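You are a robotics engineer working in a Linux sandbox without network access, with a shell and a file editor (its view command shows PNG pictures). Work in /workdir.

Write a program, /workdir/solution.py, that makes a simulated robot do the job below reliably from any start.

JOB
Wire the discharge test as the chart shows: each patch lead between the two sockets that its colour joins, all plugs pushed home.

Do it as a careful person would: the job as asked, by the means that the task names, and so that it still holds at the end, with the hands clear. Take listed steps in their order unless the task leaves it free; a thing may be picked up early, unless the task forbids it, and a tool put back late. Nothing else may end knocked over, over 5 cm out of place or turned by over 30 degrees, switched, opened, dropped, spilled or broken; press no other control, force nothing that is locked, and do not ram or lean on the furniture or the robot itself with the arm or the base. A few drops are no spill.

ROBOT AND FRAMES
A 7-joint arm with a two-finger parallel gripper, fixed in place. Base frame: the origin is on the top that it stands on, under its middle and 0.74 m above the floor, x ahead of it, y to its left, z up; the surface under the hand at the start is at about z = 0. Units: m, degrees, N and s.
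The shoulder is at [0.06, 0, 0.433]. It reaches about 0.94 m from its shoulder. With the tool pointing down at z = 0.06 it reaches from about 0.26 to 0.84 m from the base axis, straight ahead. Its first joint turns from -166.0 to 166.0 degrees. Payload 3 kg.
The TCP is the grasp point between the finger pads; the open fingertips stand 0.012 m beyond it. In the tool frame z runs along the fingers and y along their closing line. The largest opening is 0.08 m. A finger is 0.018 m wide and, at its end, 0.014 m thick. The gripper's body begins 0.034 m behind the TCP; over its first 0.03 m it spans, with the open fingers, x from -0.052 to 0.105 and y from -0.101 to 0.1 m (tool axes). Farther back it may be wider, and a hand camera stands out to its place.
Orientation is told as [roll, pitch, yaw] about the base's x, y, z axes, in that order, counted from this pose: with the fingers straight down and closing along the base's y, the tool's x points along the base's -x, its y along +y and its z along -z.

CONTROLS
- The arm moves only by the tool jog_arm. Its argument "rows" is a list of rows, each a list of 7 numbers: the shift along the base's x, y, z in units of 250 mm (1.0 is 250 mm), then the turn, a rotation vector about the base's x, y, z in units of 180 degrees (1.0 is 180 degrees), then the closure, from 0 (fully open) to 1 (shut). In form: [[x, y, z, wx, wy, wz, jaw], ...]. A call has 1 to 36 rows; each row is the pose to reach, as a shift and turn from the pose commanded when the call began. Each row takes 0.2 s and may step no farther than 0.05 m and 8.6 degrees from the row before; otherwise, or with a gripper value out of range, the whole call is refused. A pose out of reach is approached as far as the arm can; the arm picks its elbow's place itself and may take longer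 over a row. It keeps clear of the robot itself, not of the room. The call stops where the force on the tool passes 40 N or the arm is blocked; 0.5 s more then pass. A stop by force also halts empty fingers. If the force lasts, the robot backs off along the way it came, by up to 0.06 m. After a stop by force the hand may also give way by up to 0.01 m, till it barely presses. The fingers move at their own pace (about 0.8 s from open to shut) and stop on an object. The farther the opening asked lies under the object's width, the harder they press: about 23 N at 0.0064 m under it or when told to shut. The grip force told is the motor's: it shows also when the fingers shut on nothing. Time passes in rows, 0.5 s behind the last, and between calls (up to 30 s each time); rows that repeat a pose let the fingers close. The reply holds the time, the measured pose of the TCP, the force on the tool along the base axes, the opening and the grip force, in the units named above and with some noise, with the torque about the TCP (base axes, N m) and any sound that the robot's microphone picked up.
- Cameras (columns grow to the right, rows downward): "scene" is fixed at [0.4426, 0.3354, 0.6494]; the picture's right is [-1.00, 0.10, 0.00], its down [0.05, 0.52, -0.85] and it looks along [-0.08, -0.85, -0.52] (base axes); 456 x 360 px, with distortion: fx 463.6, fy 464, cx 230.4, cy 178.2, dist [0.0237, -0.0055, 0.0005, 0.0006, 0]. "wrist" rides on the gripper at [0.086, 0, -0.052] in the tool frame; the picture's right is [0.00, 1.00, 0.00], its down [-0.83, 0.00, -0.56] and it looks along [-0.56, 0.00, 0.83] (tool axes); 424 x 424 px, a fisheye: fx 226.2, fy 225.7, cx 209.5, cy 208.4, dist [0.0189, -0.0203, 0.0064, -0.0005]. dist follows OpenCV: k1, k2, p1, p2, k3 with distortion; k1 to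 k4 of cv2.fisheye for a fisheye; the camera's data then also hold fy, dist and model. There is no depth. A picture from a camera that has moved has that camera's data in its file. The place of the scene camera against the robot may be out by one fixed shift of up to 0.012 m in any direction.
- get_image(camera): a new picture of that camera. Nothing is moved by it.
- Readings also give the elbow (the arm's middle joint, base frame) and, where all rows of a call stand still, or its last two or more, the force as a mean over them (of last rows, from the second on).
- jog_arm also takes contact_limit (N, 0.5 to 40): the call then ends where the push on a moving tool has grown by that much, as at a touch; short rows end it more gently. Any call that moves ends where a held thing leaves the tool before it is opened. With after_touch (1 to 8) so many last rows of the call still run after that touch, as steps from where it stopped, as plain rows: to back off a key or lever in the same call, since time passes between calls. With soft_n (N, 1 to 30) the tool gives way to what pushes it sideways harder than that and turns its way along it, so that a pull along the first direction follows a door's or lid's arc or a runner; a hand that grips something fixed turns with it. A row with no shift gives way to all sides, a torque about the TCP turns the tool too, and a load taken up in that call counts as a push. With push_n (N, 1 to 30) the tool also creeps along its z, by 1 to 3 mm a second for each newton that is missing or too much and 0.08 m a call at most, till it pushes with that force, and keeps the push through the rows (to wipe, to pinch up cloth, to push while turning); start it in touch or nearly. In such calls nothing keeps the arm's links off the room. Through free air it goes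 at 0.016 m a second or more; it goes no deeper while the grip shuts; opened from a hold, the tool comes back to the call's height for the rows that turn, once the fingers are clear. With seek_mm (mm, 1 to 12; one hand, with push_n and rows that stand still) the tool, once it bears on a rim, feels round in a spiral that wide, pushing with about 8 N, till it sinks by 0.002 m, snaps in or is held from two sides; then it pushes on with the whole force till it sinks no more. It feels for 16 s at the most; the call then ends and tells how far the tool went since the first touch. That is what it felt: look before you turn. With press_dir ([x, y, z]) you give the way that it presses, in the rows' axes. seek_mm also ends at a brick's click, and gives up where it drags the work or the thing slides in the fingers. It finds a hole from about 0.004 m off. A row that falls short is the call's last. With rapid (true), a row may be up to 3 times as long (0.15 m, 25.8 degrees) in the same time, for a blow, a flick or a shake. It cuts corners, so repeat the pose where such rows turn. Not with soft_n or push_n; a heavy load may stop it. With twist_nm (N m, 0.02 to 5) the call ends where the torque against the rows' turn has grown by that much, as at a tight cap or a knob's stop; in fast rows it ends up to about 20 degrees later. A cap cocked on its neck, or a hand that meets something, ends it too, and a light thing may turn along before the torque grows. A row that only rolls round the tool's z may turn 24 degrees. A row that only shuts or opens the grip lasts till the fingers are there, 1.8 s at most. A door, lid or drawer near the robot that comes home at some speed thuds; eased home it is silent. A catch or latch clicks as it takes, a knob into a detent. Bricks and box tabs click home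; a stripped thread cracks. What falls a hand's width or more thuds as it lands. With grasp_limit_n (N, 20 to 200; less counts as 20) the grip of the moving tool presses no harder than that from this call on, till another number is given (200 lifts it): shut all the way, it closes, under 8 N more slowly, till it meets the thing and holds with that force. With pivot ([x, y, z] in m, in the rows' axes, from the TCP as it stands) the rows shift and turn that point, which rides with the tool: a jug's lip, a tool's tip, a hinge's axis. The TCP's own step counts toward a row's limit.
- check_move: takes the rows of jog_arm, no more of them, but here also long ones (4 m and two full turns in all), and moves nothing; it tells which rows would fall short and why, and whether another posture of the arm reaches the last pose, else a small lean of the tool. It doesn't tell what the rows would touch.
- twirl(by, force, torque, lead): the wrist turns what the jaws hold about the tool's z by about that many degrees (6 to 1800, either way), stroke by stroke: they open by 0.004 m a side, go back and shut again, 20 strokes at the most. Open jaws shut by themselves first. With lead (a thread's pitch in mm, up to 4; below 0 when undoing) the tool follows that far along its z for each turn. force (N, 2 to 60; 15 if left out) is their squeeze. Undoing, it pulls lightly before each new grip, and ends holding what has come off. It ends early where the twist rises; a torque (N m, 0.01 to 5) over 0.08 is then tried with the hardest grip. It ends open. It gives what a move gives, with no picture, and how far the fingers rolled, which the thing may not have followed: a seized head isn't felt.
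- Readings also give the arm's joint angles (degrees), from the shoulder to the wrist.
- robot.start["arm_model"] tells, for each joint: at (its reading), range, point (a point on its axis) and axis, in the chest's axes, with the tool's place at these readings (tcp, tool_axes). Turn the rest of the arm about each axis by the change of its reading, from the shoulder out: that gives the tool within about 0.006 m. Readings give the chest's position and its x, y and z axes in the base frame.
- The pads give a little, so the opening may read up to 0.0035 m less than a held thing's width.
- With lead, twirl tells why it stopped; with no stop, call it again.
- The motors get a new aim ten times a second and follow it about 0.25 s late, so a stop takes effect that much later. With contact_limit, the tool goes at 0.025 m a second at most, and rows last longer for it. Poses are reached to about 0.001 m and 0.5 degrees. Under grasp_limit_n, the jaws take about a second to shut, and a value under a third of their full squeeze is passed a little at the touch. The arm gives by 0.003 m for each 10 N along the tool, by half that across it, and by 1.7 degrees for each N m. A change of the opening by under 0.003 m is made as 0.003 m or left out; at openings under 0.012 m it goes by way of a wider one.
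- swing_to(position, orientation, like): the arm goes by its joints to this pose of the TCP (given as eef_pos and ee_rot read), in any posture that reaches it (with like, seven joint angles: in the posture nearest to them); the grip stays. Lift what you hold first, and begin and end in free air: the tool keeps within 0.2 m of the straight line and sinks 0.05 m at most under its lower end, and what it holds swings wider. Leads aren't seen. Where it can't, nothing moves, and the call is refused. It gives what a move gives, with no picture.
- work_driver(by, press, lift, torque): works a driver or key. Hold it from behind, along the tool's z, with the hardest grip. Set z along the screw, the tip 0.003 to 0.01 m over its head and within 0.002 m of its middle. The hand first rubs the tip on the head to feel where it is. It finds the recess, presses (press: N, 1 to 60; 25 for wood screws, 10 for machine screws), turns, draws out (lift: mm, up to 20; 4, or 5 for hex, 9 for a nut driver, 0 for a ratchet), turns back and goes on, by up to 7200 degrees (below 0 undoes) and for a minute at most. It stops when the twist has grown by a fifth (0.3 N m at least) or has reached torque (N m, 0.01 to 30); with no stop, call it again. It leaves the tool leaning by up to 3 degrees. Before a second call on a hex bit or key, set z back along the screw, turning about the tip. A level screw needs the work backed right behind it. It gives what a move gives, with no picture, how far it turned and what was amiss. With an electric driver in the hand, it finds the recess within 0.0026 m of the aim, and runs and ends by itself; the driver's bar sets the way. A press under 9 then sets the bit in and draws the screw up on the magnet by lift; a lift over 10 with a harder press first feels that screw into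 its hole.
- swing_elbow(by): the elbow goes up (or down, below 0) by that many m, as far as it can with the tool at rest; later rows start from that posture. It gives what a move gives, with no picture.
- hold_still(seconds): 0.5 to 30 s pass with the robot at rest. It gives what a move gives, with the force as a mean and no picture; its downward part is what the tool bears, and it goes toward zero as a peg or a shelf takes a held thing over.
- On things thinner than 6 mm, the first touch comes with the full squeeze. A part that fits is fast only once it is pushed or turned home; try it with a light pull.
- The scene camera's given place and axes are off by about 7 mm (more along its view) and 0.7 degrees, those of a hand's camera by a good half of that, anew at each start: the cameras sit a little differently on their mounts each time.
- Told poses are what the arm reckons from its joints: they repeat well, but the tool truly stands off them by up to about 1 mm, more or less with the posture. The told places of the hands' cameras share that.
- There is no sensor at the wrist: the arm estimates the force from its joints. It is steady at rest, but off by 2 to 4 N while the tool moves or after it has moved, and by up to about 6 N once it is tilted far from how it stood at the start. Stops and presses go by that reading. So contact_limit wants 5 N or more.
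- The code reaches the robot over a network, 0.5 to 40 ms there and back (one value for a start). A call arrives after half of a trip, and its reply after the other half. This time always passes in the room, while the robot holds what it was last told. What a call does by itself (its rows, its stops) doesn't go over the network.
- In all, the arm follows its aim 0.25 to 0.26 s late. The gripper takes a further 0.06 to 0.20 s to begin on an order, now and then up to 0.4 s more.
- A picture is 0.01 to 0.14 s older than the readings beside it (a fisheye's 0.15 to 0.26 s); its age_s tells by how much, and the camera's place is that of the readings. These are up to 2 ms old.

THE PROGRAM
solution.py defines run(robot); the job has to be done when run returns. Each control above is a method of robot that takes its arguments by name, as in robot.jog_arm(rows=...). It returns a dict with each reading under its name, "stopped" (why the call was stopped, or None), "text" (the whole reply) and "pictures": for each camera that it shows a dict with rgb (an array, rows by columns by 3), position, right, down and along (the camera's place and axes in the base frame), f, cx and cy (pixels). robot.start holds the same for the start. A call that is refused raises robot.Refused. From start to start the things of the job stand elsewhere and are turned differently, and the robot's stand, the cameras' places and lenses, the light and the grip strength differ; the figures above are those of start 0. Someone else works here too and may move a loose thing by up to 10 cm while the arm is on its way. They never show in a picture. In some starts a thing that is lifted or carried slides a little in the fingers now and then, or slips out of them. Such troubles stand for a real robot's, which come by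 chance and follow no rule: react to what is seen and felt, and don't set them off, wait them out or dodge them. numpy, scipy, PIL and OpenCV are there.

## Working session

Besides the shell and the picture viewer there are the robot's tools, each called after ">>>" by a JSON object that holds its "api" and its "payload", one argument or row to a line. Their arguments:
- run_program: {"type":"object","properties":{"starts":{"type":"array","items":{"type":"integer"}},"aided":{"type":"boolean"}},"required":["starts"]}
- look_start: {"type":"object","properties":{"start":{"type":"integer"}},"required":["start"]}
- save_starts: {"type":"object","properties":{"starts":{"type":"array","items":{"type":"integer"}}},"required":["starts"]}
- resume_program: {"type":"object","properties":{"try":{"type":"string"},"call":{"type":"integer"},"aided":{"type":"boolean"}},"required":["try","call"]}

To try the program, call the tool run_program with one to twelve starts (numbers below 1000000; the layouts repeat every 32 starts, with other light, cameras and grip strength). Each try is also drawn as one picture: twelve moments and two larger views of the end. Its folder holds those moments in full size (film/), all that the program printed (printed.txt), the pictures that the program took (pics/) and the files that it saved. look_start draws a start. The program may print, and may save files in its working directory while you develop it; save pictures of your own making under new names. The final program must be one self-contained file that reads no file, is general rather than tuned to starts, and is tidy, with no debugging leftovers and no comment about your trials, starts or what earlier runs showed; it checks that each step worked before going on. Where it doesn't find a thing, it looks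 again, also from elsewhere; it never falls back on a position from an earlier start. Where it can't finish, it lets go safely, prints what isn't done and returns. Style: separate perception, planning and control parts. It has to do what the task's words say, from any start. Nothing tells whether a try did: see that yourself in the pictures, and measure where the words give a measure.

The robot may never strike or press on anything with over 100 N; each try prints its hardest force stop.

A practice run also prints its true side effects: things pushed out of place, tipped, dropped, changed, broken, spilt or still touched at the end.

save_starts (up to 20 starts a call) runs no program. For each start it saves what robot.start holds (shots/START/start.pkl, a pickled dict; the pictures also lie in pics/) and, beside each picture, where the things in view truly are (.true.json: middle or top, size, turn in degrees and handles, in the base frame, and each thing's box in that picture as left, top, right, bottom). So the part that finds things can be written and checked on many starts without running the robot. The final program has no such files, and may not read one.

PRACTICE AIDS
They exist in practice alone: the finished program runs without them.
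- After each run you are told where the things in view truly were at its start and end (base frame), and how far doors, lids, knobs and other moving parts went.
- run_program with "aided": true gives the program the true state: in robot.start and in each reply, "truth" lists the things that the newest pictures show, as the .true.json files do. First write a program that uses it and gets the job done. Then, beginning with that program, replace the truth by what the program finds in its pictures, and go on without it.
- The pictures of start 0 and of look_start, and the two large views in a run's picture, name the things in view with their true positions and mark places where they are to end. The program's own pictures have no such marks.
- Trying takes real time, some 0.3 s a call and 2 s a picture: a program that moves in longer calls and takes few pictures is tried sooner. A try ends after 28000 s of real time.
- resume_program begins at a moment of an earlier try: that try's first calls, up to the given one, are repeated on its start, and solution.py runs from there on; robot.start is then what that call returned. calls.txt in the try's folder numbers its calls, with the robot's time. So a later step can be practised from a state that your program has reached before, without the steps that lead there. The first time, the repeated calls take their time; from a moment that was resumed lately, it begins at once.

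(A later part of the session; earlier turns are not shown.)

```bash
cd /workdir && cat src/parts/3a_plan.py
```

```text
# ======================================================================================
# Planning
# ======================================================================================

GRIP_RISE = 0.0095          # of the TCP over a plug's axis: the fingertips pass over cords
PINCH_HEIGHT = 0.0125       # of the TCP when it pinches a cord on the table
LAST_JOINT_MIDDLE = -10.0   # of the turns that the wrist and a swing of the elbow allow
LINE_UP = np.array([-0.11, 0.0, 0.019])     # of the TCP from a socket: a held plug then shows against the table
LOOP_DEPTH = 0.16           # how far a short lead stands out from its sockets
BAY_DEPTH = 0.205
LEANS = [(7, 0), (0, -8), (7, -8), (12, 0), (0, -14), (12, -8), (7, -14), (16, 0), (16, -8), (12, -14), (20, 0), (19, -7)]
SHORT_CORD, LONG_CORD = 0.3, 0.8
RESCUE_COST = 2.5           # costs are counted in moves of a plug
HAND_OUTLINE = np.vstack([grid([-0.016, 0.016], np.linspace(-0.102, 0.102, 13)),
                          grid([0.035, 0.052], [-0.015, 0.015]),
                          grid([-0.107, -0.085, -0.06], [-0.038, 0.0, 0.038])]) @ [1, 1j]
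PARKING_SPOTS = grid([-0.08, -0.105, -0.13, -0.16, -0.19, -0.215, -0.24, -0.265], np.arange(-8, 9) * BOX_PITCH / 4,
                     [PLUG_WIDTH / 2])


@dataclass(frozen=True)
class Grasp:
    pose: Pose
    opening: float
    cost: float


@dataclass(frozen=True)
class Step:
    """Take a plug (or its cord) and put it into a socket; else, or failing that, let go of it at a pose."""

    plug: Plug
    grasp: Grasp
    cost: float
    socket: int = None
    release: Pose = None
    by_cord: bool = False


# ---- Where the hand can go -------------------------------------------------------------


def azimuth(positions, frame):
    """The heading of the line from the shoulder to each place, in the bench frame."""
    return bearing(frame.to_base(positions) - SHOULDER) - frame.heading


def within_reach(positions, yaws, frame, up=UP):
    """Whether the arm reaches these poses, with the hand standing along up."""
    out = positions - frame.from_base(SHOULDER)
    radius = np.linalg.norm(out[..., :2], axis=-1)
    last_joint = wrapped(bearing(out) - yaws, LAST_JOINT_MIDDLE)
    swing = np.radians(bearing(out) - np.maximum(last_joint - 105.0, 0.0))
    side = np.stack([np.cos(swing), np.sin(swing), np.zeros_like(swing)], -1)
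    side = side - np.multiply.outer(side @ up, up)
    wrist = out + WRIST_HEIGHT * up - WRIST_OFFSET * side / np.linalg.norm(side, axis=-1, keepdims=True)
    can_turn = (last_joint > -180.0) & (last_joint < 110.0 + 45.0 * ramp(radius, 0.26, 0.36))
    return (np.linalg.norm(wrist, axis=-1) < WRIST_RANGE[1]) & (radius > 0.235) & can_turn


def off_the_shoulder(pose, frame):
    """The pose, moved away from the robot if the elbow would have to fold too far for it."""
    wrist = pose.position - WRIST_HEIGHT * pose.axes[:, 2] - frame.from_base(SHOULDER)
    least = WRIST_OFFSET + np.sqrt(max(WRIST_RANGE[0] ** 2 - wrist[2] ** 2, 0.0))
    return pose.shifted(max(least - np.linalg.norm(wrist[:2]), 0.0) * direction(bearing(wrist)))


def hand_outline(positions, yaws, lean):
    """Points round the underside of the gripper's body at these poses."""
    flat = HAND_OUTLINE * np.exp(1j * np.radians(np.broadcast_to(yaws, positions.shape[:-1])))[..., None]
    return positions[..., None, :] + np.stack([flat.real, flat.imag, np.full(flat.shape, HAND_HEIGHT)], -1) @ lean.T


def hand_fits(positions, yaws, frame, lean=np.eye(3)):
    """Whether the hand can stand low over the table at these poses."""
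    outline = hand_outline(positions, yaws, lean)
    clear = ((distance_to_box(outline[..., :2], ROW_OF_BOXES[:, :2]) > 0.0035)
             & (distance_to_box(frame.to_base(outline)[..., :2], ROBOT_PLATE[:, :2]) > 0.012)
             & (outline[..., 0] < ROW_OF_BOXES[1, 0]) & (outline[..., 2] > 0.015))
    return clear.all(-1) & within_reach(positions, yaws, frame, lean @ UP)


def least_height(yaws, half_spans, lean):
    """How low the TCP may go before a fingertip touches the table."""
    slope = (lean[2, :2] @ [1, 1j]) * np.exp(-1j * np.radians(yaws))
    return FINGER_OVERHANG * lean[2, 2] + np.abs(slope.real) * FINGER_WIDTH / 2 + np.abs(slope.imag) * half_spans


def line_up_pose(socket, frame):
    """The pose nearest to a socket's lane at which a held plug can be looked at."""
    places = socket + LINE_UP + np.outer(sorted(np.arange(-20, 21) * 0.01, key=abs), LEFT)
    return Pose(places[hand_fits(places, 0.0, frame).argmax()])


def finger_room(positions, yaws, half_spans, obstacles):
    """For each pose, how far the nearest obstacle point lies from what the fingers sweep."""
    nearby = obstacles[np.linalg.norm(obstacles[:, :2] - positions[:, :2].mean(0), axis=1) < 0.3]
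    local = (nearby[:, :2] @ [1, 1j] - (positions[:, :2] @ [1, 1j])[:, None]) * np.exp(-1j * np.radians(yaws))[:, None]
    return np.hypot(np.maximum(np.abs(local.real) - FINGER_WIDTH / 2, 0.0),
                    np.maximum(np.abs(local.imag) - np.reshape(half_spans, (-1, 1)), 0.0)).min(1, initial=1.0)


def distance_to(points, obstacles):
    """The level distance from each point to the nearest obstacle point."""
    return cKDTree(obstacles[:, :2]).query(points[..., :2])[0] if len(obstacles) else np.ones(points.shape[:-1])


def footprint(plugs):
    """Points round the bodies of these plugs and along their pins and sleeves."""
    shape = np.vstack([grid(np.linspace(-0.5, 0.5, 9) * PLUG_LENGTH, [-PLUG_WIDTH / 2, PLUG_WIDTH / 2], [0.0]),
                       grid([-0.025, -0.02, 0.021, 0.026, 0.031, 0.036], [-0.002, 0.002], [0.0])])
    return np.array([plug.centre + shape @ plug.axes.T for plug in plugs]).reshape(-1, 3)


def hanging_points(lanes):
    """Points under a lead where it stands over the table, given the y of its seated plugs."""
    points = grid(np.arange(-0.1, 0.0, 0.005), lanes, [SOCKET_HEIGHT])
    if len(lanes) < 2 or np.ptp(lanes) > SHORT_CORD / 2:
        return points
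    loop = grid(np.arange(-LOOP_DEPTH, 0.0, 0.005), np.linspace(*lanes, 7), [SOCKET_HEIGHT])
    return loop[loop[:, 0] >= 20.0 * (loop[:, 1] - np.mean(lanes)) ** 2 - LOOP_DEPTH]


def resting_height(plug):
    """The height of a plug's middle: flat on the table, unless it is clearly seen to be higher."""
    return plug.centre[2] if plug.centre[2] > 0.009 else PLUG_WIDTH / 2


def cost_of_twist(twist):
    return 0.5 * (twist / 20.0) ** 2


class Planner:
    """Chooses the next step from how the leads lie.

    A lead is plugged in once no other plug lies in its bay, the strip of table that its cord
    will cover. The short leads are springy, so they are walked there, one plug at a time.
    Where the leads block each other's bays, one is first walked out of the way."""

    def __init__(self, bench, wiring, seated, loose, table, failed):
        self.bench, self.frame, self.wiring = bench, bench.frame, wiring
        self.seated, self.loose, self.table, self.failed = seated, loose, table, failed
        self.hanging = np.vstack([hanging_points(bench.sockets[sorted(seated & set(pair)), 1]) for pair in wiring.values()])

    def next_step(self):
        """The best step, or None if there is none."""
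        for choice in self.choices():
            steps = [step for step in choice if step]
            if steps:
                return min(steps, key=lambda step: step.cost)
        return None

    def choices(self):
        """Groups of steps, the most urgent first. The long lead's cord is dragged last, as it sweeps the table."""
        short = [colour for colour in COLOURS if self.plugs(colour) and self.is_short(colour)]
        yield [self.plug_in(colour) for colour in short if len(self.free_sockets(colour)) == 1]
        for_long = [self.plug_in(colour) for colour in COLOURS if self.plugs(colour) and not self.is_short(colour)]
        yield [step for step in for_long if step and not step.by_cord]
        yield [self.plug_in(colour) for colour in short]
        for colour in sorted(filter(self.is_in_the_way, short), key=self.way_to_go, reverse=True):
            yield [self.walk(colour, aside=True)]
        yield for_long
        yield [self.plug_in(colour, regardless=True) for colour in COLOURS if self.plugs(colour)]

    # ---- The state of the job

    def plugs(self, colour):
        return [plug for plug in self.loose if plug.colour == colour]

    def others(self, colour):
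        return [plug for plug in self.loose if plug.colour != colour]

    def free_sockets(self, colour):
        """The lead's empty sockets, from right to left."""
        return sorted(set(self.wiring[colour]) - self.seated, key=lambda socket: self.bench.sockets[socket, 1])

    def is_short(self, colour):
        return np.ptp(self.bench.sockets[self.wiring[colour], 1]) < SHORT_CORD / 2

    def way_to_go(self, colour):
        return abs(np.mean([plug.centre[1] for plug in self.plugs(colour)]) - self.bench.sockets[self.wiring[colour], 1].mean())

    def crosses_bays(self, first, second, sockets, depth, half_width=0.045):
        """Whether the line between two places passes through the bays of these sockets."""
        points = np.linspace(first, second, 7)
        in_lane = np.abs(points[..., 1, None] - self.bench.sockets[sockets, 1]) < half_width
        return ((points[..., 0] > -depth) & in_lane.any(-1)).any(0)

    def lies_in_bays(self, colour, sockets, depth=BAY_DEPTH):
        places = [plug.centre for plug in self.plugs(colour)]
        if self.is_short(colour):
            return bool(places) and self.crosses_bays(places[0], places[-1], sockets, depth)
        return any(self.crosses_bays(place, place, sockets, LOOP_DEPTH, 0.034) for place in places)

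    def foreign_sockets(self, colour):
        return [socket for other in COLOURS if other != colour for socket in self.free_sockets(other)]

    def is_blocked(self, colour, sockets):
        depth = BAY_DEPTH if len(sockets) == 2 else LOOP_DEPTH
        return any(self.lies_in_bays(other, sockets, depth) for other in COLOURS if other != colour)

    def is_in_the_way(self, colour):
        return len(self.plugs(colour)) == 2 and self.lies_in_bays(colour, self.foreign_sockets(colour))

    def is_covered(self, plug):
        """Whether another coloured cord lies across a plug."""
        spine = plug.along(np.linspace(-0.014, 0.014, 15))
        return any(self.table.value(self.table.colours[colour], spine).max() > 0.6
                   for colour in COLOURS if colour not in (plug.colour, "black"))

    def foreign_cords(self, colour):
        return self.table.cord_points([other for other in COLOURS if other != colour])

    # ---- Grasps

    def cost_of_failures(self, positions, yaws):
        return sum(1.0 * (np.linalg.norm(positions - pose.position, axis=1) < 0.005) * (np.abs(wrapped(yaws - pose.yaw)) < 7.0)
                   + 0.7 * (np.linalg.norm(positions - pose.position, axis=1) < 0.02) for pose in self.failed)

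    def grasp(self, plug, backwards=False, roll=0.0, pitch=0.0):
        """The best grasp of a plug's body, or None. Closing fingers turn a plug into line."""
        along, twist, play = grid([-0.002, -0.008, -0.011, 0.004], np.arange(-30.0, 31.0, 10.0), [0.012, 0.006]).T
        yaws = plug.heading + twist + 180.0 * backwards
        openings = PLUG_WIDTH / np.cos(np.radians(twist)) + FINGER_WIDTH * np.tan(np.radians(np.abs(twist))) + play
        spans = openings / 2 + FINGER_THICKNESS
        lean, usual_height = turned([roll, pitch, 0.0]), resting_height(plug) + GRIP_RISE
        heights = np.maximum(usual_height, least_height(yaws, spans, lean) + 0.0005)
        positions = (plug.along(along) + FINGER_OVERHANG * lean @ UP) * [1, 1, 0] + np.outer(heights, UP)
        neighbours = [other for other in self.loose if np.linalg.norm(other.centre - plug.centre) > 0.008]
        room = np.minimum(finger_room(positions, yaws, spans, footprint(neighbours)),
                          finger_room(positions, yaws, spans + 0.016, self.hanging))
        costs = (cost_of_twist(twist) + 50.0 * np.abs(along + 0.002) + 0.15 * (play < 0.01) + 0.7 * ramp(room, 0.005, 0.001)
                 + 0.2 * (finger_room(positions, yaws, spans, self.foreign_cords(plug.colour)) == 0.0)
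                 + 200.0 * (heights - usual_height) + 1.2 * self.is_covered(plug) + self.cost_of_failures(positions, yaws))
        outline = hand_outline(positions, yaws, lean)
        on_seated = ((outline[..., 2] < SOCKET_HEIGHT + 0.01) & (distance_to(outline, self.hanging) < 0.015)).any(1)
        costs[(room < 0.001) | on_seated | ~hand_fits(positions, yaws, self.frame, lean)] = np.inf
        best = costs.argmin()
        unwinds = backwards or wrapped(yaws[best], 100.0) < 200.0
        if costs[best] > RESCUE_COST or plug.score == 0.0 or not unwinds:
            return None
        return Grasp(Pose(positions[best], yaws[best], roll, pitch), openings[best], costs[best])

    def cost_to_take(self, positions, headings):
        """What it will likely cost to take plugs that lie there, allowing for some doubt."""
        twists = np.arange(-36.0, 37.0, 12.0)
        yaws = np.asarray(headings)[..., None] + twists
        fits = hand_fits(np.broadcast_to(positions[..., None, :] + GRIP_RISE * UP, (*yaws.shape, 3)), yaws, self.frame)
        fits &= wrapped(yaws, 100.0) < 200.0
        return np.mean([np.where(fits & (np.abs(twists - doubt) < 30.0), cost_of_twist(twists - doubt), RESCUE_COST).min(-1)
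                        for doubt in (-12.0, 0.0, 12.0)], axis=0)

    def cost_to_park(self, spots, colour):
        """What it costs to lay a plug down at these spots, with its pin toward the boxes."""
        plugs, cords = footprint(self.others(colour)), self.foreign_cords(colour)
        gap = distance_to(spots[:, None] + grid([-0.012, 0.0, 0.025], [0.0], [0.0]), plugs).min(1)
        trail = distance_to(spots[:, None] + grid(np.arange(-0.14, -0.03, 0.01), [0.0], [0.0]), plugs).min(1)
        on_cord = distance_to(spots[:, None] + grid([-0.012, 0.0, 0.012], [0.0], [0.0]), cords).min(1)
        costs = 0.6 * ramp(gap, 0.05, 0.03) + 0.5 * (trail < 0.02) + 0.25 * ramp(on_cord, 0.025, 0.01)
        under_leads = finger_room(spots, np.zeros(len(spots)), 0.03, self.hanging) < 0.025
        fits = hand_fits(spots + GRIP_RISE * UP, 0.0, self.frame) & hand_fits(spots - 0.008 * AHEAD, 0.0, self.frame)
        return np.where(fits & (gap > 0.03) & ~under_leads, costs + 0.15 * ramp(spots[:, 0], -0.2, -0.27), np.inf)

    def spot_near(self, plug, yaw):
        """A free spot near a plug at which the hand can lay it down with this yaw, or None."""
        reach = 0.125 if self.is_short(plug.colour) else 0.25
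        costs = self.cost_to_park(PARKING_SPOTS, plug.colour) + 2.5 * np.linalg.norm(PARKING_SPOTS - plug.centre, axis=1) / reach
        costs[~hand_fits(PARKING_SPOTS + GRIP_RISE * UP, yaw, self.frame)] = np.inf
        costs[distance_to(PARKING_SPOTS, footprint([p for p in self.plugs(plug.colour) if p is not plug])) < 0.035] = np.inf
        return PARKING_SPOTS[costs.argmin()] if costs.min() < 2.5 else None

    # ---- Steps

    def take(self, plug, cost, socket=None, spot=None):
        """The step that takes a plug to a socket or a spot, or one that makes it fit to be taken."""
        grasp = self.grasp(plug)
        if grasp is None:
            step = self.turn_round(plug) or self.fetch(plug) or self.tug(plug)
            return step and replace(step, cost=cost + RESCUE_COST + step.cost)
        spot = self.spot_near(plug, 0.0) if spot is None else spot
        release = grasp.pose if spot is None else Pose(spot + GRIP_RISE * UP - 0.002 * AHEAD)
        return Step(plug, grasp, cost + grasp.cost, socket, release)

    def plug_in(self, colour, regardless=False):
        """The next step toward plugging a lead in; None while its bay is blocked."""
        plugs, sockets = sorted(self.plugs(colour), key=lambda plug: plug.centre[1]), self.free_sockets(colour)
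        if len(plugs) < len(sockets):
            sockets = [min(sockets, key=lambda socket: abs(self.bench.sockets[socket, 1] - plugs[0].centre[1]))]
        if self.is_short(colour) and len(self.free_sockets(colour)) == 2:
            is_free = regardless or not self.is_blocked(colour, sockets)
            return self.walk(colour) if len(plugs) == 2 and is_free else None
        steps = [self.take(plug, 1.0, socket) for plug, socket in zip(plugs, sockets)
                 if regardless or not self.is_blocked(colour, [socket])]
        return min((step for step in steps if step), key=lambda step: step.cost, default=None)

    def walk(self, colour, aside=False):
        """The first of the cheapest moves, by its two plugs in turn, that plug a short lead in.

        With aside, they only bring it out of the other leads' bays."""
        plugs, sockets = self.plugs(colour), self.free_sockets(colour)
        leftward = np.cross(UP, AHEAD + sum(direction(plug.heading) for plug in plugs))
        plugs.sort(key=lambda plug: plug.centre @ leftward)
        seats = [seated_plug(colour, self.bench.sockets[socket]).centre for socket in sockets]
        places = np.vstack([[plug.centre for plug in plugs], seats, PARKING_SPOTS])
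        swings = np.arange(-96.0, 97.0, 8.0)
        taking = self.cost_to_take(places[:, None], np.broadcast_to(swings, (len(places), len(swings))))
        taking[2:4] = np.inf
        parking = np.concatenate([np.full(4, np.inf), self.cost_to_park(PARKING_SPOTS, colour)])

        # Tables by [side, place of the plug just moved, place of the other one].
        ahead, left = np.moveaxis((places[:, None] - places)[..., :2], 2, 0)
        moving, then_taking, ending = np.full((3, 2, len(places), len(places)), np.inf)
        way_left = 6.0 * np.linalg.norm(places - np.mean(seats, axis=0), axis=1)
        springy = self.table.cord_points([other for other in COLOURS if other != colour and self.is_short(other)])
        in_sweep = 0.6 * ramp(distance_to(places, springy), 0.045, 0.02)
        for side, outward in enumerate((-1.0, 1.0)):
            apart, span = outward * left, np.hypot(ahead, left)
            arrival = parking.copy()
            arrival[2 + side] = np.inf if aside else 0.0
            strain = 0.5 * ramp(span, 0.13, 0.19) ** 2 + 0.3 * ramp(ahead, -0.06, -0.1) + 0.3 * ramp(apart, 0.055, 0.04)
            moving[side] = np.where((apart > 0.04) & (ahead > -0.1) & (span < 0.19), 1.0 + arrival[:, None] + strain, np.inf)
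            swing = -outward * (300.0 * (apart - 0.064) + 420.0 * np.maximum(ahead, 0.0))
            then_taking[side] = taking[np.arange(len(places)), np.abs(swing[..., None] - swings).argmin(-1)]
            if aside:
                in_the_way = self.crosses_bays(places[:, None], places[None], self.foreign_sockets(colour), BAY_DEPTH + 0.02)
                settled = way_left + in_sweep
                ending[side] = np.where(in_the_way, np.inf, settled[:, None] + settled + then_taking[side])
            else:
                ending[side, 2 + side, 3 - side] = 0.0
        to_go = ending
        for _ in range(10):
            to_go = np.minimum(ending, then_taking + (moving + to_go).min(1)[::-1, :, None])

        steps = []
        for side, plug in enumerate(plugs):
            shifts, other_grasp = np.linalg.norm(places - plug.centre, axis=1), self.grasp(plugs[1 - side])
            trouble = (other_grasp.cost if other_grasp else RESCUE_COST) * ramp(shifts, 0.15, 0.05)
            totals = (moving + to_go)[side, :, 1 - side] + trouble - aside * way_left[:2].sum()
            totals[shifts < 0.025] = np.inf
            place = totals.argmin()
            if np.isfinite(totals[place]):
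                goal = {"socket": sockets[side]} if place == 2 + side else {"spot": places[place]}
                steps.append(self.take(plug, totals[place], **goal))
        return min((step for step in steps if step), key=lambda step: step.cost, default=None)

    def turn_round(self, plug):
        """The step that takes a plug which points the wrong way, and lays it down straight."""
        grasp = self.grasp(plug, backwards=True) if wrapped(plug.heading) < -50.0 else None
        spot = self.spot_near(plug, 180.0)
        return None if grasp is None or spot is None else Step(plug, grasp, 0.0, release=Pose(spot + GRIP_RISE * UP, 180.0))

    def fetch(self, plug):
        """The step that takes a plug with the hand leant, and lays it down where that isn't needed."""
        grasps = [self.grasp(plug, roll=roll, pitch=pitch) for roll, pitch in LEANS]
        grasp = min(filter(None, grasps), key=lambda g: g.cost + np.hypot(g.pose.roll, g.pose.pitch) / 20.0, default=None)
        spot = self.spot_near(plug, 0.0)
        return None if grasp is None or spot is None else Step(plug, grasp, 0.0, release=Pose(spot + GRIP_RISE * UP))

    def pinch(self, plug):
        """The best pinch of a plug's cord and the cord's course from there to the plug, or None."""
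        cord = self.table.trace_cord(plug)
        usable = np.flatnonzero(cord.is_plain & (cord.lengths > 0.035) & (cord.lengths < (0.2 if self.is_short(plug.colour) else 0.5)))
        if not len(usable):
            return None
        index, twist = grid(usable, [0, -20, 20, 180, 160, 200]).T
        positions = np.column_stack([cord.points[index], np.full(len(index), PINCH_HEIGHT)])
        yaws = cord.headings[index] + twist
        opening, span = 0.016, 0.008 + FINGER_THICKNESS
        costs = (8.0 * cord.lengths[index] + cost_of_twist(wrapped(2 * twist) / 2) + 0.3 * np.abs(wrapped(yaws - 45.0)) / 180.0
                 + self.cost_of_failures(positions, yaws))
        obstacles = np.vstack([footprint(self.loose)[:, :2], self.foreign_cords(plug.colour)])
        room = np.minimum(finger_room(positions, yaws, span, obstacles),
                          finger_room(positions, yaws, span + 0.016, self.hanging))
        costs[(room < 0.003) | (positions[:, 0] < -0.315) | ~hand_fits(positions, yaws, self.frame)] = np.inf
        best = costs.argmin()
        if not np.isfinite(costs[best]):
            return None
        return Grasp(Pose(positions[best], yaws[best]), opening, costs[best]), cord.course(index[best])

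    def tug(self, plug):
        """The step that drags a plug by its cord to where it can be taken."""
        found = self.pinch(plug)
        if found is None:
            return None
        grasp, course = found
        length, heading = grid([0.03, 0.05, 0.08, 0.11, 0.15, 0.2, 0.25], np.arange(0.0, 360.0, 15.0)).T
        pulls = length[:, None] * np.column_stack([np.cos(np.radians(heading)), np.sin(np.radians(heading))])
        ends = grasp.pose.position + pulls @ np.eye(2, 3)

        # Each link of the cord follows the one before it.
        chain = np.tile(course, (len(pulls), 1, 1))
        links = np.linalg.norm(np.diff(course, axis=0), axis=1)
        obstacles = footprint([other for other in self.loose if other is not plug])
        swept = np.zeros(len(pulls))
        for _ in range(25):
            chain[:, 0] += pulls / 25
            for link, size in enumerate(links):
                offset = chain[:, link + 1] - chain[:, link]
                chain[:, link + 1] = chain[:, link] + offset * np.minimum(size / np.linalg.norm(offset, axis=1), 1.0)[:, None]
            swept += (distance_to(chain, obstacles).min(1) < 0.01) / 25
        places = np.column_stack([chain[:, -1], np.full(len(pulls), PLUG_WIDTH / 2)])
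        headings = bearing(chain[:, -1] - chain[:, -2])

        good_spots = PARKING_SPOTS[self.cost_to_take(PARKING_SPOTS, np.zeros(len(PARKING_SPOTS))) == 0.0]
        short_of = places + 0.3 * (plug.centre - places)
        costs = (self.cost_to_take(places, headings) + 0.5 * self.cost_to_take(short_of, headings)
                 + 15.0 * distance_to(places, good_spots) + 3.0 * length + 3.0 * np.maximum(-pulls[:, 0], 0.0) + swept + 0.3 * np.abs(headings) / 90.0
                 + 2.0 * ramp(distance_to(places, np.vstack([obstacles, self.hanging])), 0.045, 0.025)
                 + 5.0 * ramp(np.linalg.norm(places - plug.centre, axis=1), 0.025, 0.0))
        yaws = np.full(len(pulls), grasp.pose.yaw)
        on_the_way = np.linspace(grasp.pose.position, ends, 8)[1:]
        allowed = hand_fits(on_the_way, yaws, self.frame).all(0) & (ends[:, 0] > -0.3)
        allowed &= finger_room(ends, yaws, 0.008 + FINGER_THICKNESS, np.vstack([obstacles, self.hanging])) > 0.005
        for socket in self.seated & set(self.wiring[plug.colour]):
            slack = (SHORT_CORD if self.is_short(plug.colour) else LONG_CORD) + 0.025 - links.sum()
            allowed &= np.linalg.norm(ends - (self.bench.sockets[socket] - 0.04 * AHEAD), axis=1) < 0.85 * slack
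        if not allowed.any():
            return None
        best = np.where(allowed, costs, np.inf).argmin()
        release = replace(grasp.pose, position=ends[best]).at_height(np.clip(0.35 * links.sum(), 0.03, 0.06))
        return Step(plug, grasp, 0.1 * costs[best], release=release, by_cord=True)
```

```bash
cd /workdir && cat src/parts/4a_arm.py src/parts/4b_job.py
```

```text
# ======================================================================================
# Control
# ======================================================================================


class Arm:
    """Moves the tool through poses of the bench frame and keeps track of what was commanded."""

    ROWS_PER_CALL = 20

    def __init__(self, robot):
        self.robot = robot
        self.frame = Frame()
        self.reply = robot.start
        self.opening = FULL_OPENING
        self.aim = self.told_place()
        self.cut_short = False

    def told_place(self):
        """The measured position and axes of the tool in the base frame."""
        turn = Rotation.from_euler("xyz", self.reply["ee_rot"], degrees=True)
        return np.array(self.reply["eef_pos"]), turn.as_matrix() @ FINGERS_DOWN

    def in_bench(self, position, axes):
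        return Pose.of(self.frame.from_base(position), self.frame.axes.T @ axes)

    @property
    def pose(self):
        """The commanded pose."""
        return self.in_bench(*self.aim)

    @property
    def measured(self):
        return self.in_bench(*self.told_place())

    @property
    def force(self):
        return np.array(self.reply["force"]) @ self.frame.axes

    @property
    def width(self):
        return self.reply["grip_width"]

    def path(self, targets, step):
        """Poses in short steps through the targets, turning the way that the last joint allows."""
        def numbers(pose, last_joint):
            yaw = wrapped(pose.yaw, azimuth(pose.position, self.frame) - last_joint)
            return np.array([*pose.position, yaw, pose.roll, pose.pitch])

        start, poses = numbers(self.pose, self.reply["joint angles"][6]), []
        for target in targets:
            change = numbers(target, LAST_JOINT_MIDDLE) - start
            count = 1 + int(max(np.linalg.norm(change[:3]) / step, np.linalg.norm(change[3:]) / 7.5))
            between = start + np.outer(np.arange(1, count + 1) / count, change)
            poses += [off_the_shoulder(Pose(row[:3], *row[3:]), self.frame) for row in between]
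            start = between[-1]
        return poses

    def rows(self, poses):
        position, axes = self.aim
        return [[*((self.frame.to_base(pose.position) - position) / 0.25).tolist(),
                 *(Rotation.from_matrix(self.frame.axes @ pose.axes @ axes.T).as_rotvec() / np.pi).tolist(),
                 float(1.0 - self.opening / FULL_OPENING)] for pose in poses]

    def can_reach(self, poses):
        return "would fall short" not in self.robot.check_move(rows=self.rows(poses))["text"]

    def jog(self, poses, **options):
        self.reply = self.robot.jog_arm(rows=self.rows(poses), **options)
        self.cut_short = bool(self.reply["stopped"]) or "out of reach" in self.reply["text"]
        if self.cut_short or "push_n" in options:
            self.aim = self.told_place()
        else:
            self.aim = self.frame.to_base(poses[-1].position), self.frame.axes @ poses[-1].axes

    def push(self, *targets, step=0.03, rest=1, **options):
        """Goes through the targets; tells whether it did so without a stop and without falling short."""
        poses = self.path(targets, step)
        poses += poses[-1:] * rest
        for first in range(0, len(poses), self.ROWS_PER_CALL):
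            self.jog(poses[first:first + self.ROWS_PER_CALL], **options)
            if self.cut_short:
                return False
        return True

    def move(self, *targets, **options):
        """Goes through free air to the last of the targets, and checks that it got there."""
        for attempt in range(2):
            if self.push(*targets[-attempt:], **options) and np.linalg.norm(self.measured.position - self.pose.position) < 0.0025:
                return
            if self.reply["stopped"]:
                raise Setback("the arm was stopped on its way")
            self.aim = self.told_place()
        raise Setback("the arm didn't reach its aim")

    def settle(self, pose):
        """Goes to a pose, then takes out what the arm lags behind it."""
        self.move(pose, step=0.02)
        for _ in range(2):
            self.push(self.pose.shifted(pose.position - self.measured.position))

    def rise(self, height):
        if self.pose.position[2] < height - 0.001:
            self.push(self.pose.at_height(height), step=0.025, rest=0)

    def unwind(self, pose):
        """If the arm has wound itself up, swings it into its usual posture at this free, upright pose."""
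        joints = self.reply["joint angles"]
        if abs(joints[2]) < 70.0 and abs(joints[4]) < 85.0:
            return
        self.push(replace(self.pose, position=pose.position))
        position, yaw = self.frame.to_base(pose.position), wrapped(self.frame.heading + pose.yaw)
        heading = bearing(position - SHOULDER)
        self.reply = self.robot.swing_to(position=position.tolist(), orientation=[0.0, 0.0, float(yaw)],
                                         like=[float(heading), 10.0, 0.0, 135.0, 0.0, 35.0, float(wrapped(heading - yaw))])
        self.aim = self.told_place()

    def set_opening(self, opening):
        self.opening = opening
        self.jog([self.pose] * 5)

    def shoot(self, camera="wrist"):
        picture = self.robot.get_image(camera=camera)["pictures"][camera]
        return Shot(picture, *self.told_place(), self.width)


def at(x, y, z, **turns):
    return Pose(np.array([x, y, z]), **turns)


TRAVEL_HEIGHT = 0.1     # of the empty hand's TCP between steps
CARRY_HEIGHT = 0.078    # a held plug then passes over the seated ones
CARRY_LANE = -0.09      # the x along which plugs are carried past the boxes
MOUTH_DISTANCE = 0.05   # of the TCP from a socket, when the held plug's pin is well clear of it
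PUSH_OPENING = 0.008    # lets a plug's cord pass, but not its body
HOME_GAP = 0.0015
SNAG_FORCE = 14.0
MOST_STEPS = 90


def looking_down(x, y, z):
    """A pose from which the camera looks almost straight down; near the robot, it leans away from it."""
    return at(x, y, z, pitch=20.0, roll=-15.0 if y < -0.1 else 0.0)


REST_POSE = at(-0.12, 0.0, 0.3)
ROW_VIEWS = [at(-0.07, 0.0, 0.2), at(-0.1, 0.06, 0.24), at(-0.1, -0.06, 0.26, pitch=10.0)]
SOCKET_VIEWS = [at(-0.1, -0.14, 0.12), at(-0.04, -0.14, 0.1, yaw=50.0), at(-0.05, 0.0, 0.1, yaw=-25.0),
                at(-0.07, 0.0, 0.085, pitch=-15.0), at(-0.06, 0.14, 0.085), at(-0.03, 0.14, 0.1, yaw=50.0),
                *[looking_down(-0.07, y, 0.17) for y in (0.16, 0.0, -0.16)]]
CHART_VIEWS = [at(x, y, z, pitch=pitch) for y in (0.0, 0.05, -0.05) for x, z, pitch in ((0.02, 0.24, -25.0), (0.0, 0.22, -35.0))]
TABLE_VIEWS = [looking_down(-0.085, y, 0.17) for y in (-0.17, 0.0, 0.16)]
MORE_TABLE_VIEWS = [looking_down(x, y, 0.15) for x, y in ((0.03, 0.18), (-0.15, 0.15), (-0.15, 0.0), (-0.15, -0.15),
                                                          (0.03, -0.17), (0.03, 0.0))]
SEAT_VIEWS = [looking_down(0.03, y, 0.13) for y in (-0.17, -0.065, 0.06, 0.17)]


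class Eyes:
    """Takes the hand camera to where it sees what the job needs to know."""

    def __init__(self, arm):
        self.arm = arm
        self.bench = None

    def shot_from(self, pose):
        self.arm.unwind(REST_POSE)
        upright_first = [replace(pose, pitch=0.0)] if abs(self.arm.pose.pitch) < 5.0 else []
        if not self.arm.push(*upright_first, pose, step=0.04, rest=2):
            self.arm.jog([self.arm.pose] * 2)
        return self.arm.shoot()

    def view_here(self):
        return View(self.arm.shoot(), self.bench)

    def views_from(self, poses):
        """Views from these poses, taken with open jaws and from the nearer end on."""
        self.arm.rise(TRAVEL_HEIGHT)
        self.arm.opening = FULL_OPENING
        ends = [np.linalg.norm(pose.position - self.arm.pose.position) for pose in (poses[0], poses[-1])]
        return [View(self.shot_from(pose), self.bench) for pose in poses[::1 if ends[0] < ends[1] else -1]]

    def find_boxes(self):
        """Sets the arm's frame roughly: from the start's pictures, else with the hand elsewhere."""
        frame, start = find_row(self.arm.reply["pictures"]["scene"]), self.arm.pose
        for yaw in (0.0, 70.0, -70.0, 140.0):
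            if frame is None:
                self.arm.push(replace(start.shifted(0.12 * UP), yaw=start.yaw + yaw), rest=2)
                frame = find_row(self.arm.shoot("scene").picture) or find_row(self.arm.shoot().picture)
        if frame is None:
            raise Setback("the boxes weren't found")
        self.arm.frame = frame

    def measure_sockets(self):
        """Sets the bench, and the arm's frame exactly."""
        for attempt, pose in enumerate(ROW_VIEWS):
            self.arm.move(REST_POSE)
            frame = find_row_near(self.shot_from(pose).picture, self.arm.frame)
            if frame is not None:
                self.arm.frame = frame
                shift = attempt * np.array([-0.01, 0.015, 0.01])
                self.bench = measure_bench([self.shot_from(view.shifted(shift)) for view in SOCKET_VIEWS], frame)
            if self.bench is not None:
                self.arm.frame = self.bench.frame
                return
        raise Setback("the sockets couldn't be measured")

    def read_wiring(self):
        """What the chart shows, as two views of it agree."""
        readings = []
        for pose in CHART_VIEWS:
            wiring = read_chart(View(self.shot_from(pose), self.bench))
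            if wiring is not None and wiring in readings:
                return wiring
            readings.append(wiring)
        raise Setback("the chart couldn't be read")

    def survey(self, wiring, seated, closely):
        """The loose plugs and the map of the table. A plug that doesn't show is guessed from its cord."""
        sitting = [seated_plug(colour, self.bench.sockets[socket]) for colour in COLOURS for socket in seated & set(wiring[colour])]
        wanted = {colour: len(set(wiring[colour]) - seated) for colour in COLOURS}
        views = []
        for poses in (TABLE_VIEWS, MORE_TABLE_VIEWS):
            views += self.views_from(poses)
            table = TableMap(views, sitting)
            loose = {colour: table.loose_plugs(colour)[:count] for colour, count in wanted.items() if count}
            if not closely and all(len(plugs) == wanted[colour] for colour, plugs in loose.items()):
                break
        for colour, plugs in loose.items():
            for _ in range(wanted[colour] - len(plugs)):
                known = [plug.centre for plug in plugs + sitting if plug.colour == colour]
                guess = table.cord_end(colour, known[0] if known else None)
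                plugs += [guess] if guess else []
        return [plug for plugs in loose.values() for plug in plugs], table

    def seat_gaps(self, wiring):
        """For each socket that holds a plug of its colour, how far that is from home."""
        views = self.views_from(SEAT_VIEWS)
        gaps = {socket: seat_gap(views, colour, self.bench.sockets[socket]) for colour in COLOURS for socket in wiring[colour]}
        return {socket: gap for socket, gap in gaps.items() if gap is not None}


class Hand:
    """Takes, carries, lays down and plugs in; each move is checked by sight or by feel."""

    def __init__(self, arm, eyes):
        self.arm, self.eyes = arm, eyes
        self.taken_at = self.release = None
        self.in_doubt = False
        self.free_force = 0.0
        self.rolls = []

    def do(self, step):
        """Does a step. in_doubt then tells that a plug was at a socket and wasn't heard to snap in."""
        if step.by_cord:
            self.drag(step)
            return
        held = self.pick(step)
        if step.socket is None:
            self.lay_down(step.release)
        else:
            self.in_doubt = not (self.insert(held, step.socket) or self.push_home(step.socket, 0.007))

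    # ---- On the table

    def travel_to(self, pose, opening):
        self.arm.rise(TRAVEL_HEIGHT)
        self.arm.unwind(REST_POSE)
        self.arm.opening = opening
        self.arm.move(replace(self.arm.pose, pitch=0.0), pose.at_height(TRAVEL_HEIGHT), pose, step=0.04, rest=2)

    def hover(self, grasp):
        """Brings the ready fingers over a grasp, and gives the map of the table seen from there."""
        self.travel_to(grasp.pose.at_height(CARRY_HEIGHT), grasp.opening)
        return TableMap([self.eyes.view_here()])

    def lower_to(self, pose):
        """Goes down to a pose, the last part gently; gives how far above it the tool stopped."""
        self.arm.move(pose.shifted(0.024 * UP), step=0.025)
        self.arm.push(pose, step=0.004, contact_limit=9.0)
        return self.arm.measured.position[2] - pose.position[2]

    def grip_at(self, pose):
        if self.lower_to(pose) > 0.0025:
            raise Setback("something was in the fingers' way")
        self.arm.set_opening(0.0)

    def check_grip(self, least=PLUG_WIDTH - 0.003, most=PLUG_WIDTH * np.sqrt(2.0)):
        if not least < self.arm.width < most:
            raise Setback(f"the jaws stand at {1000 * self.arm.width:.1f} mm")

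    def let_go(self, play=0.008):
        self.arm.set_opening(min(self.arm.width + play, FULL_OPENING))
        self.release = None

    def pick(self, step):
        """Takes a plug up; gives it as it would lie with the hand upright at the origin."""
        table = self.hover(step.grasp)
        seen = replace(step.plug, centre=step.plug.centre * [1, 1, 0] + resting_height(step.plug) * UP)
        plug = fit_plug(seen, table.evidence[seen.colour], (0.004, 0.004, 0.0, 8.0, 0.0))
        shift, turn = plug.centre - seen.centre, plug.heading - seen.heading
        if plug.score < 0.5 or np.linalg.norm(shift) > 0.006 or abs(turn) > 12.0:
            raise Setback("the plug isn't where it was seen")
        pose = step.grasp.pose.shifted(shift)
        self.grip_at(pose)
        self.check_grip()
        self.taken_at, self.release = pose, step.release
        offset = (plug.centre - self.arm.measured.position) @ turned(pose.yaw * UP) * [1, 0, 1]
        self.arm.move(pose.at_height(CARRY_HEIGHT), step=0.02, contact_limit=SNAG_FORCE)
        self.check_grip()
        return Plug(plug.colour, offset)

    def carry_to(self, pose):
        """Brings a held plug over a pose, keeping it away from the boxes."""
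        ends = self.arm.pose.at_height(CARRY_HEIGHT), pose.at_height(CARRY_HEIGHT)
        in_lane = [end.shifted(min(CARRY_LANE - end.position[0], 0.0) * AHEAD) for end in ends]
        self.arm.move(ends[0], *in_lane, ends[1], step=0.025, contact_limit=SNAG_FORCE)

    def lay_down(self, pose):
        self.carry_to(pose)
        self.lower_to(pose)
        self.let_go()

    def drag(self, step):
        pose = step.grasp.pose
        across = pose.position + np.outer(np.linspace(-0.005, 0.005, 11), direction(pose.yaw + 90.0))
        table = self.hover(step.grasp)
        if table.value(table.colours[step.plug.colour], across).max() < 0.4:
            raise Setback("the cord isn't where it was seen")
        self.grip_at(pose)
        self.check_grip(0.0015, CORD_WIDTH + 0.001)
        self.arm.push(pose.at_height(step.release.position[2]), step.release, step=0.005, contact_limit=12.0)
        self.let_go(0.025)

    # ---- At the sockets

    def reaches(self, place, roll):
        """Whether the arm gets all the way to the socket at this place, with the hand rolled about the pin."""
        lean = turned(roll * AHEAD) @ UP
        poses = [Pose(place + 0.006 * lean - distance * AHEAD, roll=roll) for distance in (MOUTH_DISTANCE + 0.008, 0.04, 0.02)]
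        return (all(within_reach(pose.position, 0.0, self.arm.frame, lean) for pose in poses)
                and self.arm.can_reach([poses[0].at_height(0.2), *poses]))

    def choose_rolls(self):
        """Finds for each socket the least roll that brings it into reach and the hand clear of the robot."""
        self.arm.move(REST_POSE)
        for place in self.eyes.bench.sockets:
            rolls = np.sign(place[1]) * np.array([0.0, 5.0, 10.0, 14.0, 18.0])
            self.rolls.append(next((roll for roll in rolls if self.reaches(place, roll)), rolls[-1]))

    def at_socket(self, socket):
        return Pose(self.eyes.bench.sockets[socket], roll=self.rolls[socket])

    def change_lane(self, pose):
        """If a pose lies to one side, goes over the seated plugs to above it."""
        if abs(pose.position[1] - self.arm.pose.position[1]) > 0.008:
            self.arm.move(self.arm.pose.at_height(CARRY_HEIGHT), pose.at_height(CARRY_HEIGHT), step=0.025)

    def back_off(self):
        beyond = self.arm.pose.position[0] + MOUTH_DISTANCE
        if beyond > 0.0 and self.arm.pose.position[2] < CARRY_HEIGHT - 0.01:
            self.arm.move(self.arm.pose.shifted(-beyond * AHEAD), step=0.01)

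    def line_up(self, held, socket):
        """Looks how the plug lies in the fingers; gives the pose that puts its tip at the socket."""
        self.arm.move(line_up_pose(self.eyes.bench.sockets[socket], self.arm.frame), step=0.02, rest=2)
        self.check_grip()
        tcp, on_edge = self.arm.measured.position, self.arm.width > 1.12 * PLUG_WIDTH
        plug = held_plug(self.eyes.view_here(), replace(held, centre=tcp + held.centre, roll=45.0 * on_edge))
        if plug.score < 0.5 or not -14.0 < plug.rise < 11.0 or tcp[2] - plug.centre[2] < 0.004:
            raise Setback("the plug lies badly in the fingers")
        tip = replace(plug, heading=0.0).along(PLUG_LENGTH / 2 + PIN_LENGTH) - tcp
        pose = replace(self.at_socket(socket), pitch=np.clip(plug.rise, -12.0, 7.0))
        return pose.shifted(-pose.axes @ FINGERS_DOWN @ tip)

    def get_set(self, pose):
        self.arm.settle(pose)
        self.free_force = self.arm.force[0]

    @property
    def pushing_force(self):
        return self.free_force - self.arm.force[0]

    def slides_in(self, pose):
        """Moves the pin on from the socket's mouth; tells whether it went farther than a miss lets it."""
        self.get_set(pose.shifted(-0.005 * AHEAD))
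        start = self.arm.pose
        for way, most in ((0.01, 9.0), (0.014, 12.0), (0.02, 15.0)):
            if not self.arm.push(start.shifted(way * AHEAD), step=0.002, rest=2) or self.pushing_force > most:
                break
        return self.arm.measured.position[0] - pose.position[0] > 0.0095

    def feels_way_in(self, pose):
        """Lets the pin feel round for the hole; tells whether it sank in."""
        self.get_set(pose.shifted(-0.008 * AHEAD))
        ahead = self.arm.frame.axes[:, 0]
        self.arm.jog([self.arm.pose] * 2, push_n=10.0, seek_mm=6.0, press_dir=ahead.tolist())
        return np.dot(self.arm.reply.get("the tool went since the first touch", np.zeros(3)), ahead) > 0.005

    def press(self, farthest, most):
        """Pushes on in small steps till the plug is home, then eases off; tells whether it snapped in."""
        start, snapped = self.arm.pose, "snap" in self.arm.reply["text"]
        for way in np.arange(0.002, farthest - start.position[0], 0.002):
            went = self.arm.push(start.shifted(way * AHEAD), step=0.003)
            snapped |= "snap" in self.arm.reply["text"]
            if not went or self.pushing_force > (16.0 if snapped else most):
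                break
        self.arm.push(self.arm.pose.shifted((self.arm.measured.position[0] - self.arm.pose.position[0]) * AHEAD))
        return snapped

    def insert(self, held, socket):
        """Puts a held plug into a socket and lets go of it; tells whether it snapped in."""
        look_out = line_up_pose(self.eyes.bench.sockets[socket], self.arm.frame)
        self.carry_to(look_out)
        for attempt in (self.slides_in, self.feels_way_in, self.feels_way_in):
            pose = self.line_up(held, socket)
            self.change_lane(pose.shifted(-0.012 * AHEAD))
            self.arm.move(pose.shifted(-0.012 * AHEAD), step=0.02, rest=0)
            self.in_doubt = True
            if attempt(pose):
                self.check_grip()
                snapped = self.press(-0.011, 20.0)
                self.let_go(0.01)
                return snapped
            self.back_off()
            self.change_lane(look_out)
        raise Setback("the plug didn't go in")

    def behind(self, socket, gap):
        """The pose at which the fingers touch the back of a plug that is this far from home."""
        pose = self.at_socket(socket)
        return pose.shifted(-0.008 * pose.axes[:, 2] - (PLUG_LENGTH + FINGER_WIDTH / 2 + gap) * AHEAD)

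    def push_home(self, socket, gap):
        """Pushes the plug between the open fingers home from behind; tells whether it snapped in."""
        self.get_set(self.behind(socket, gap + 0.008))
        self.arm.set_opening(PUSH_OPENING)
        snapped = self.press(self.behind(socket, -0.012).position[0], 32.0)
        self.arm.move(self.behind(socket, 0.008), step=0.005)
        self.let_go(0.012)
        self.arm.rise(TRAVEL_HEIGHT)
        return snapped

    def push_again(self, socket, gap):
        pose = self.behind(socket, gap + 0.008)
        self.travel_to(pose.at_height(CARRY_HEIGHT), 0.024)
        if self.lower_to(pose) > 0.003:
            raise Setback("something was in the fingers' way")
        self.push_home(socket, gap)

    def get_clear(self):
        """After a setback: lays a held plug down (after a snag, where it was taken), lets go and rises."""
        try:
            if self.release is not None and self.arm.width > 0.002:
                pose = self.taken_at if self.arm.cut_short else self.release
                self.back_off()
                self.lay_down(pose)
        except Setback as setback:
            print("Couldn't lay the plug down:", setback)
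        if self.arm.opening <= PUSH_OPENING:
            self.let_go(0.012)
        self.arm.rise(TRAVEL_HEIGHT)


class Job:
    """Plans and does one step after the other, till all plugs are seen to be home."""

    def __init__(self, robot):
        self.arm = Arm(robot)
        self.eyes = Eyes(self.arm)
        self.hand = Hand(self.arm, self.eyes)
        self.wiring = None
        self.seated, self.home = set(), set()
        self.failed = []
        self.setbacks_in_a_row = 0

    def prepare(self):
        self.eyes.find_boxes()
        self.eyes.measure_sockets()
        self.wiring = self.eyes.read_wiring()
        self.hand.choose_rolls()

    def check_seats(self):
        """Looks which plugs are in their sockets, and pushes those again that aren't home."""
        gaps = self.eyes.seat_gaps(self.wiring)
        self.seated = set(gaps)
        self.home = {socket for socket, gap in gaps.items() if gap < HOME_GAP}
        self.hand.in_doubt = False
        for socket in self.seated - self.home:
            self.hand.push_again(socket, gaps[socket])

    def advance(self):
        loose, table = self.eyes.survey(self.wiring, self.seated, closely=self.setbacks_in_a_row > 1)
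        step = Planner(self.eyes.bench, self.wiring, self.seated, loose, table, self.failed).next_step()
        if step is None:
            self.hand.in_doubt = True
            raise Setback("no step could be planned")
        try:
            self.hand.do(step)
        except Setback:
            self.failed = self.failed[-9:] + [step.grasp.pose]
            raise
        self.setbacks_in_a_row = 0
        if step.socket is not None:
            self.seated.add(step.socket)

    def wire(self):
        for _ in range(MOST_STEPS):
            try:
                if self.hand.in_doubt or len(self.seated) == len(SOCKET_OFFSETS):
                    self.check_seats()
                else:
                    self.advance()
            except Setback as setback:
                print("Setback:", setback)
                self.setbacks_in_a_row += 1
                self.hand.get_clear()
            if len(self.home) == len(SOCKET_OFFSETS):
                return

    def finish(self):
        self.hand.get_clear()
        if self.eyes.bench is not None:
            self.arm.push(self.arm.pose.at_height(REST_POSE.position[2]), REST_POSE)
        undone = [colour for colour in COLOURS if self.wiring is None or not self.home.issuperset(self.wiring[colour])]
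        print(f"Not done: the {', '.join(undone)} lead(s)." if undone else "All leads are wired as the chart shows.")


def run(robot):
    job = Job(robot)
    try:
        job.prepare()
        job.wire()
    except (Setback, robot.Refused) as problem:
        print("Stopped:", problem)
    job.finish()
```

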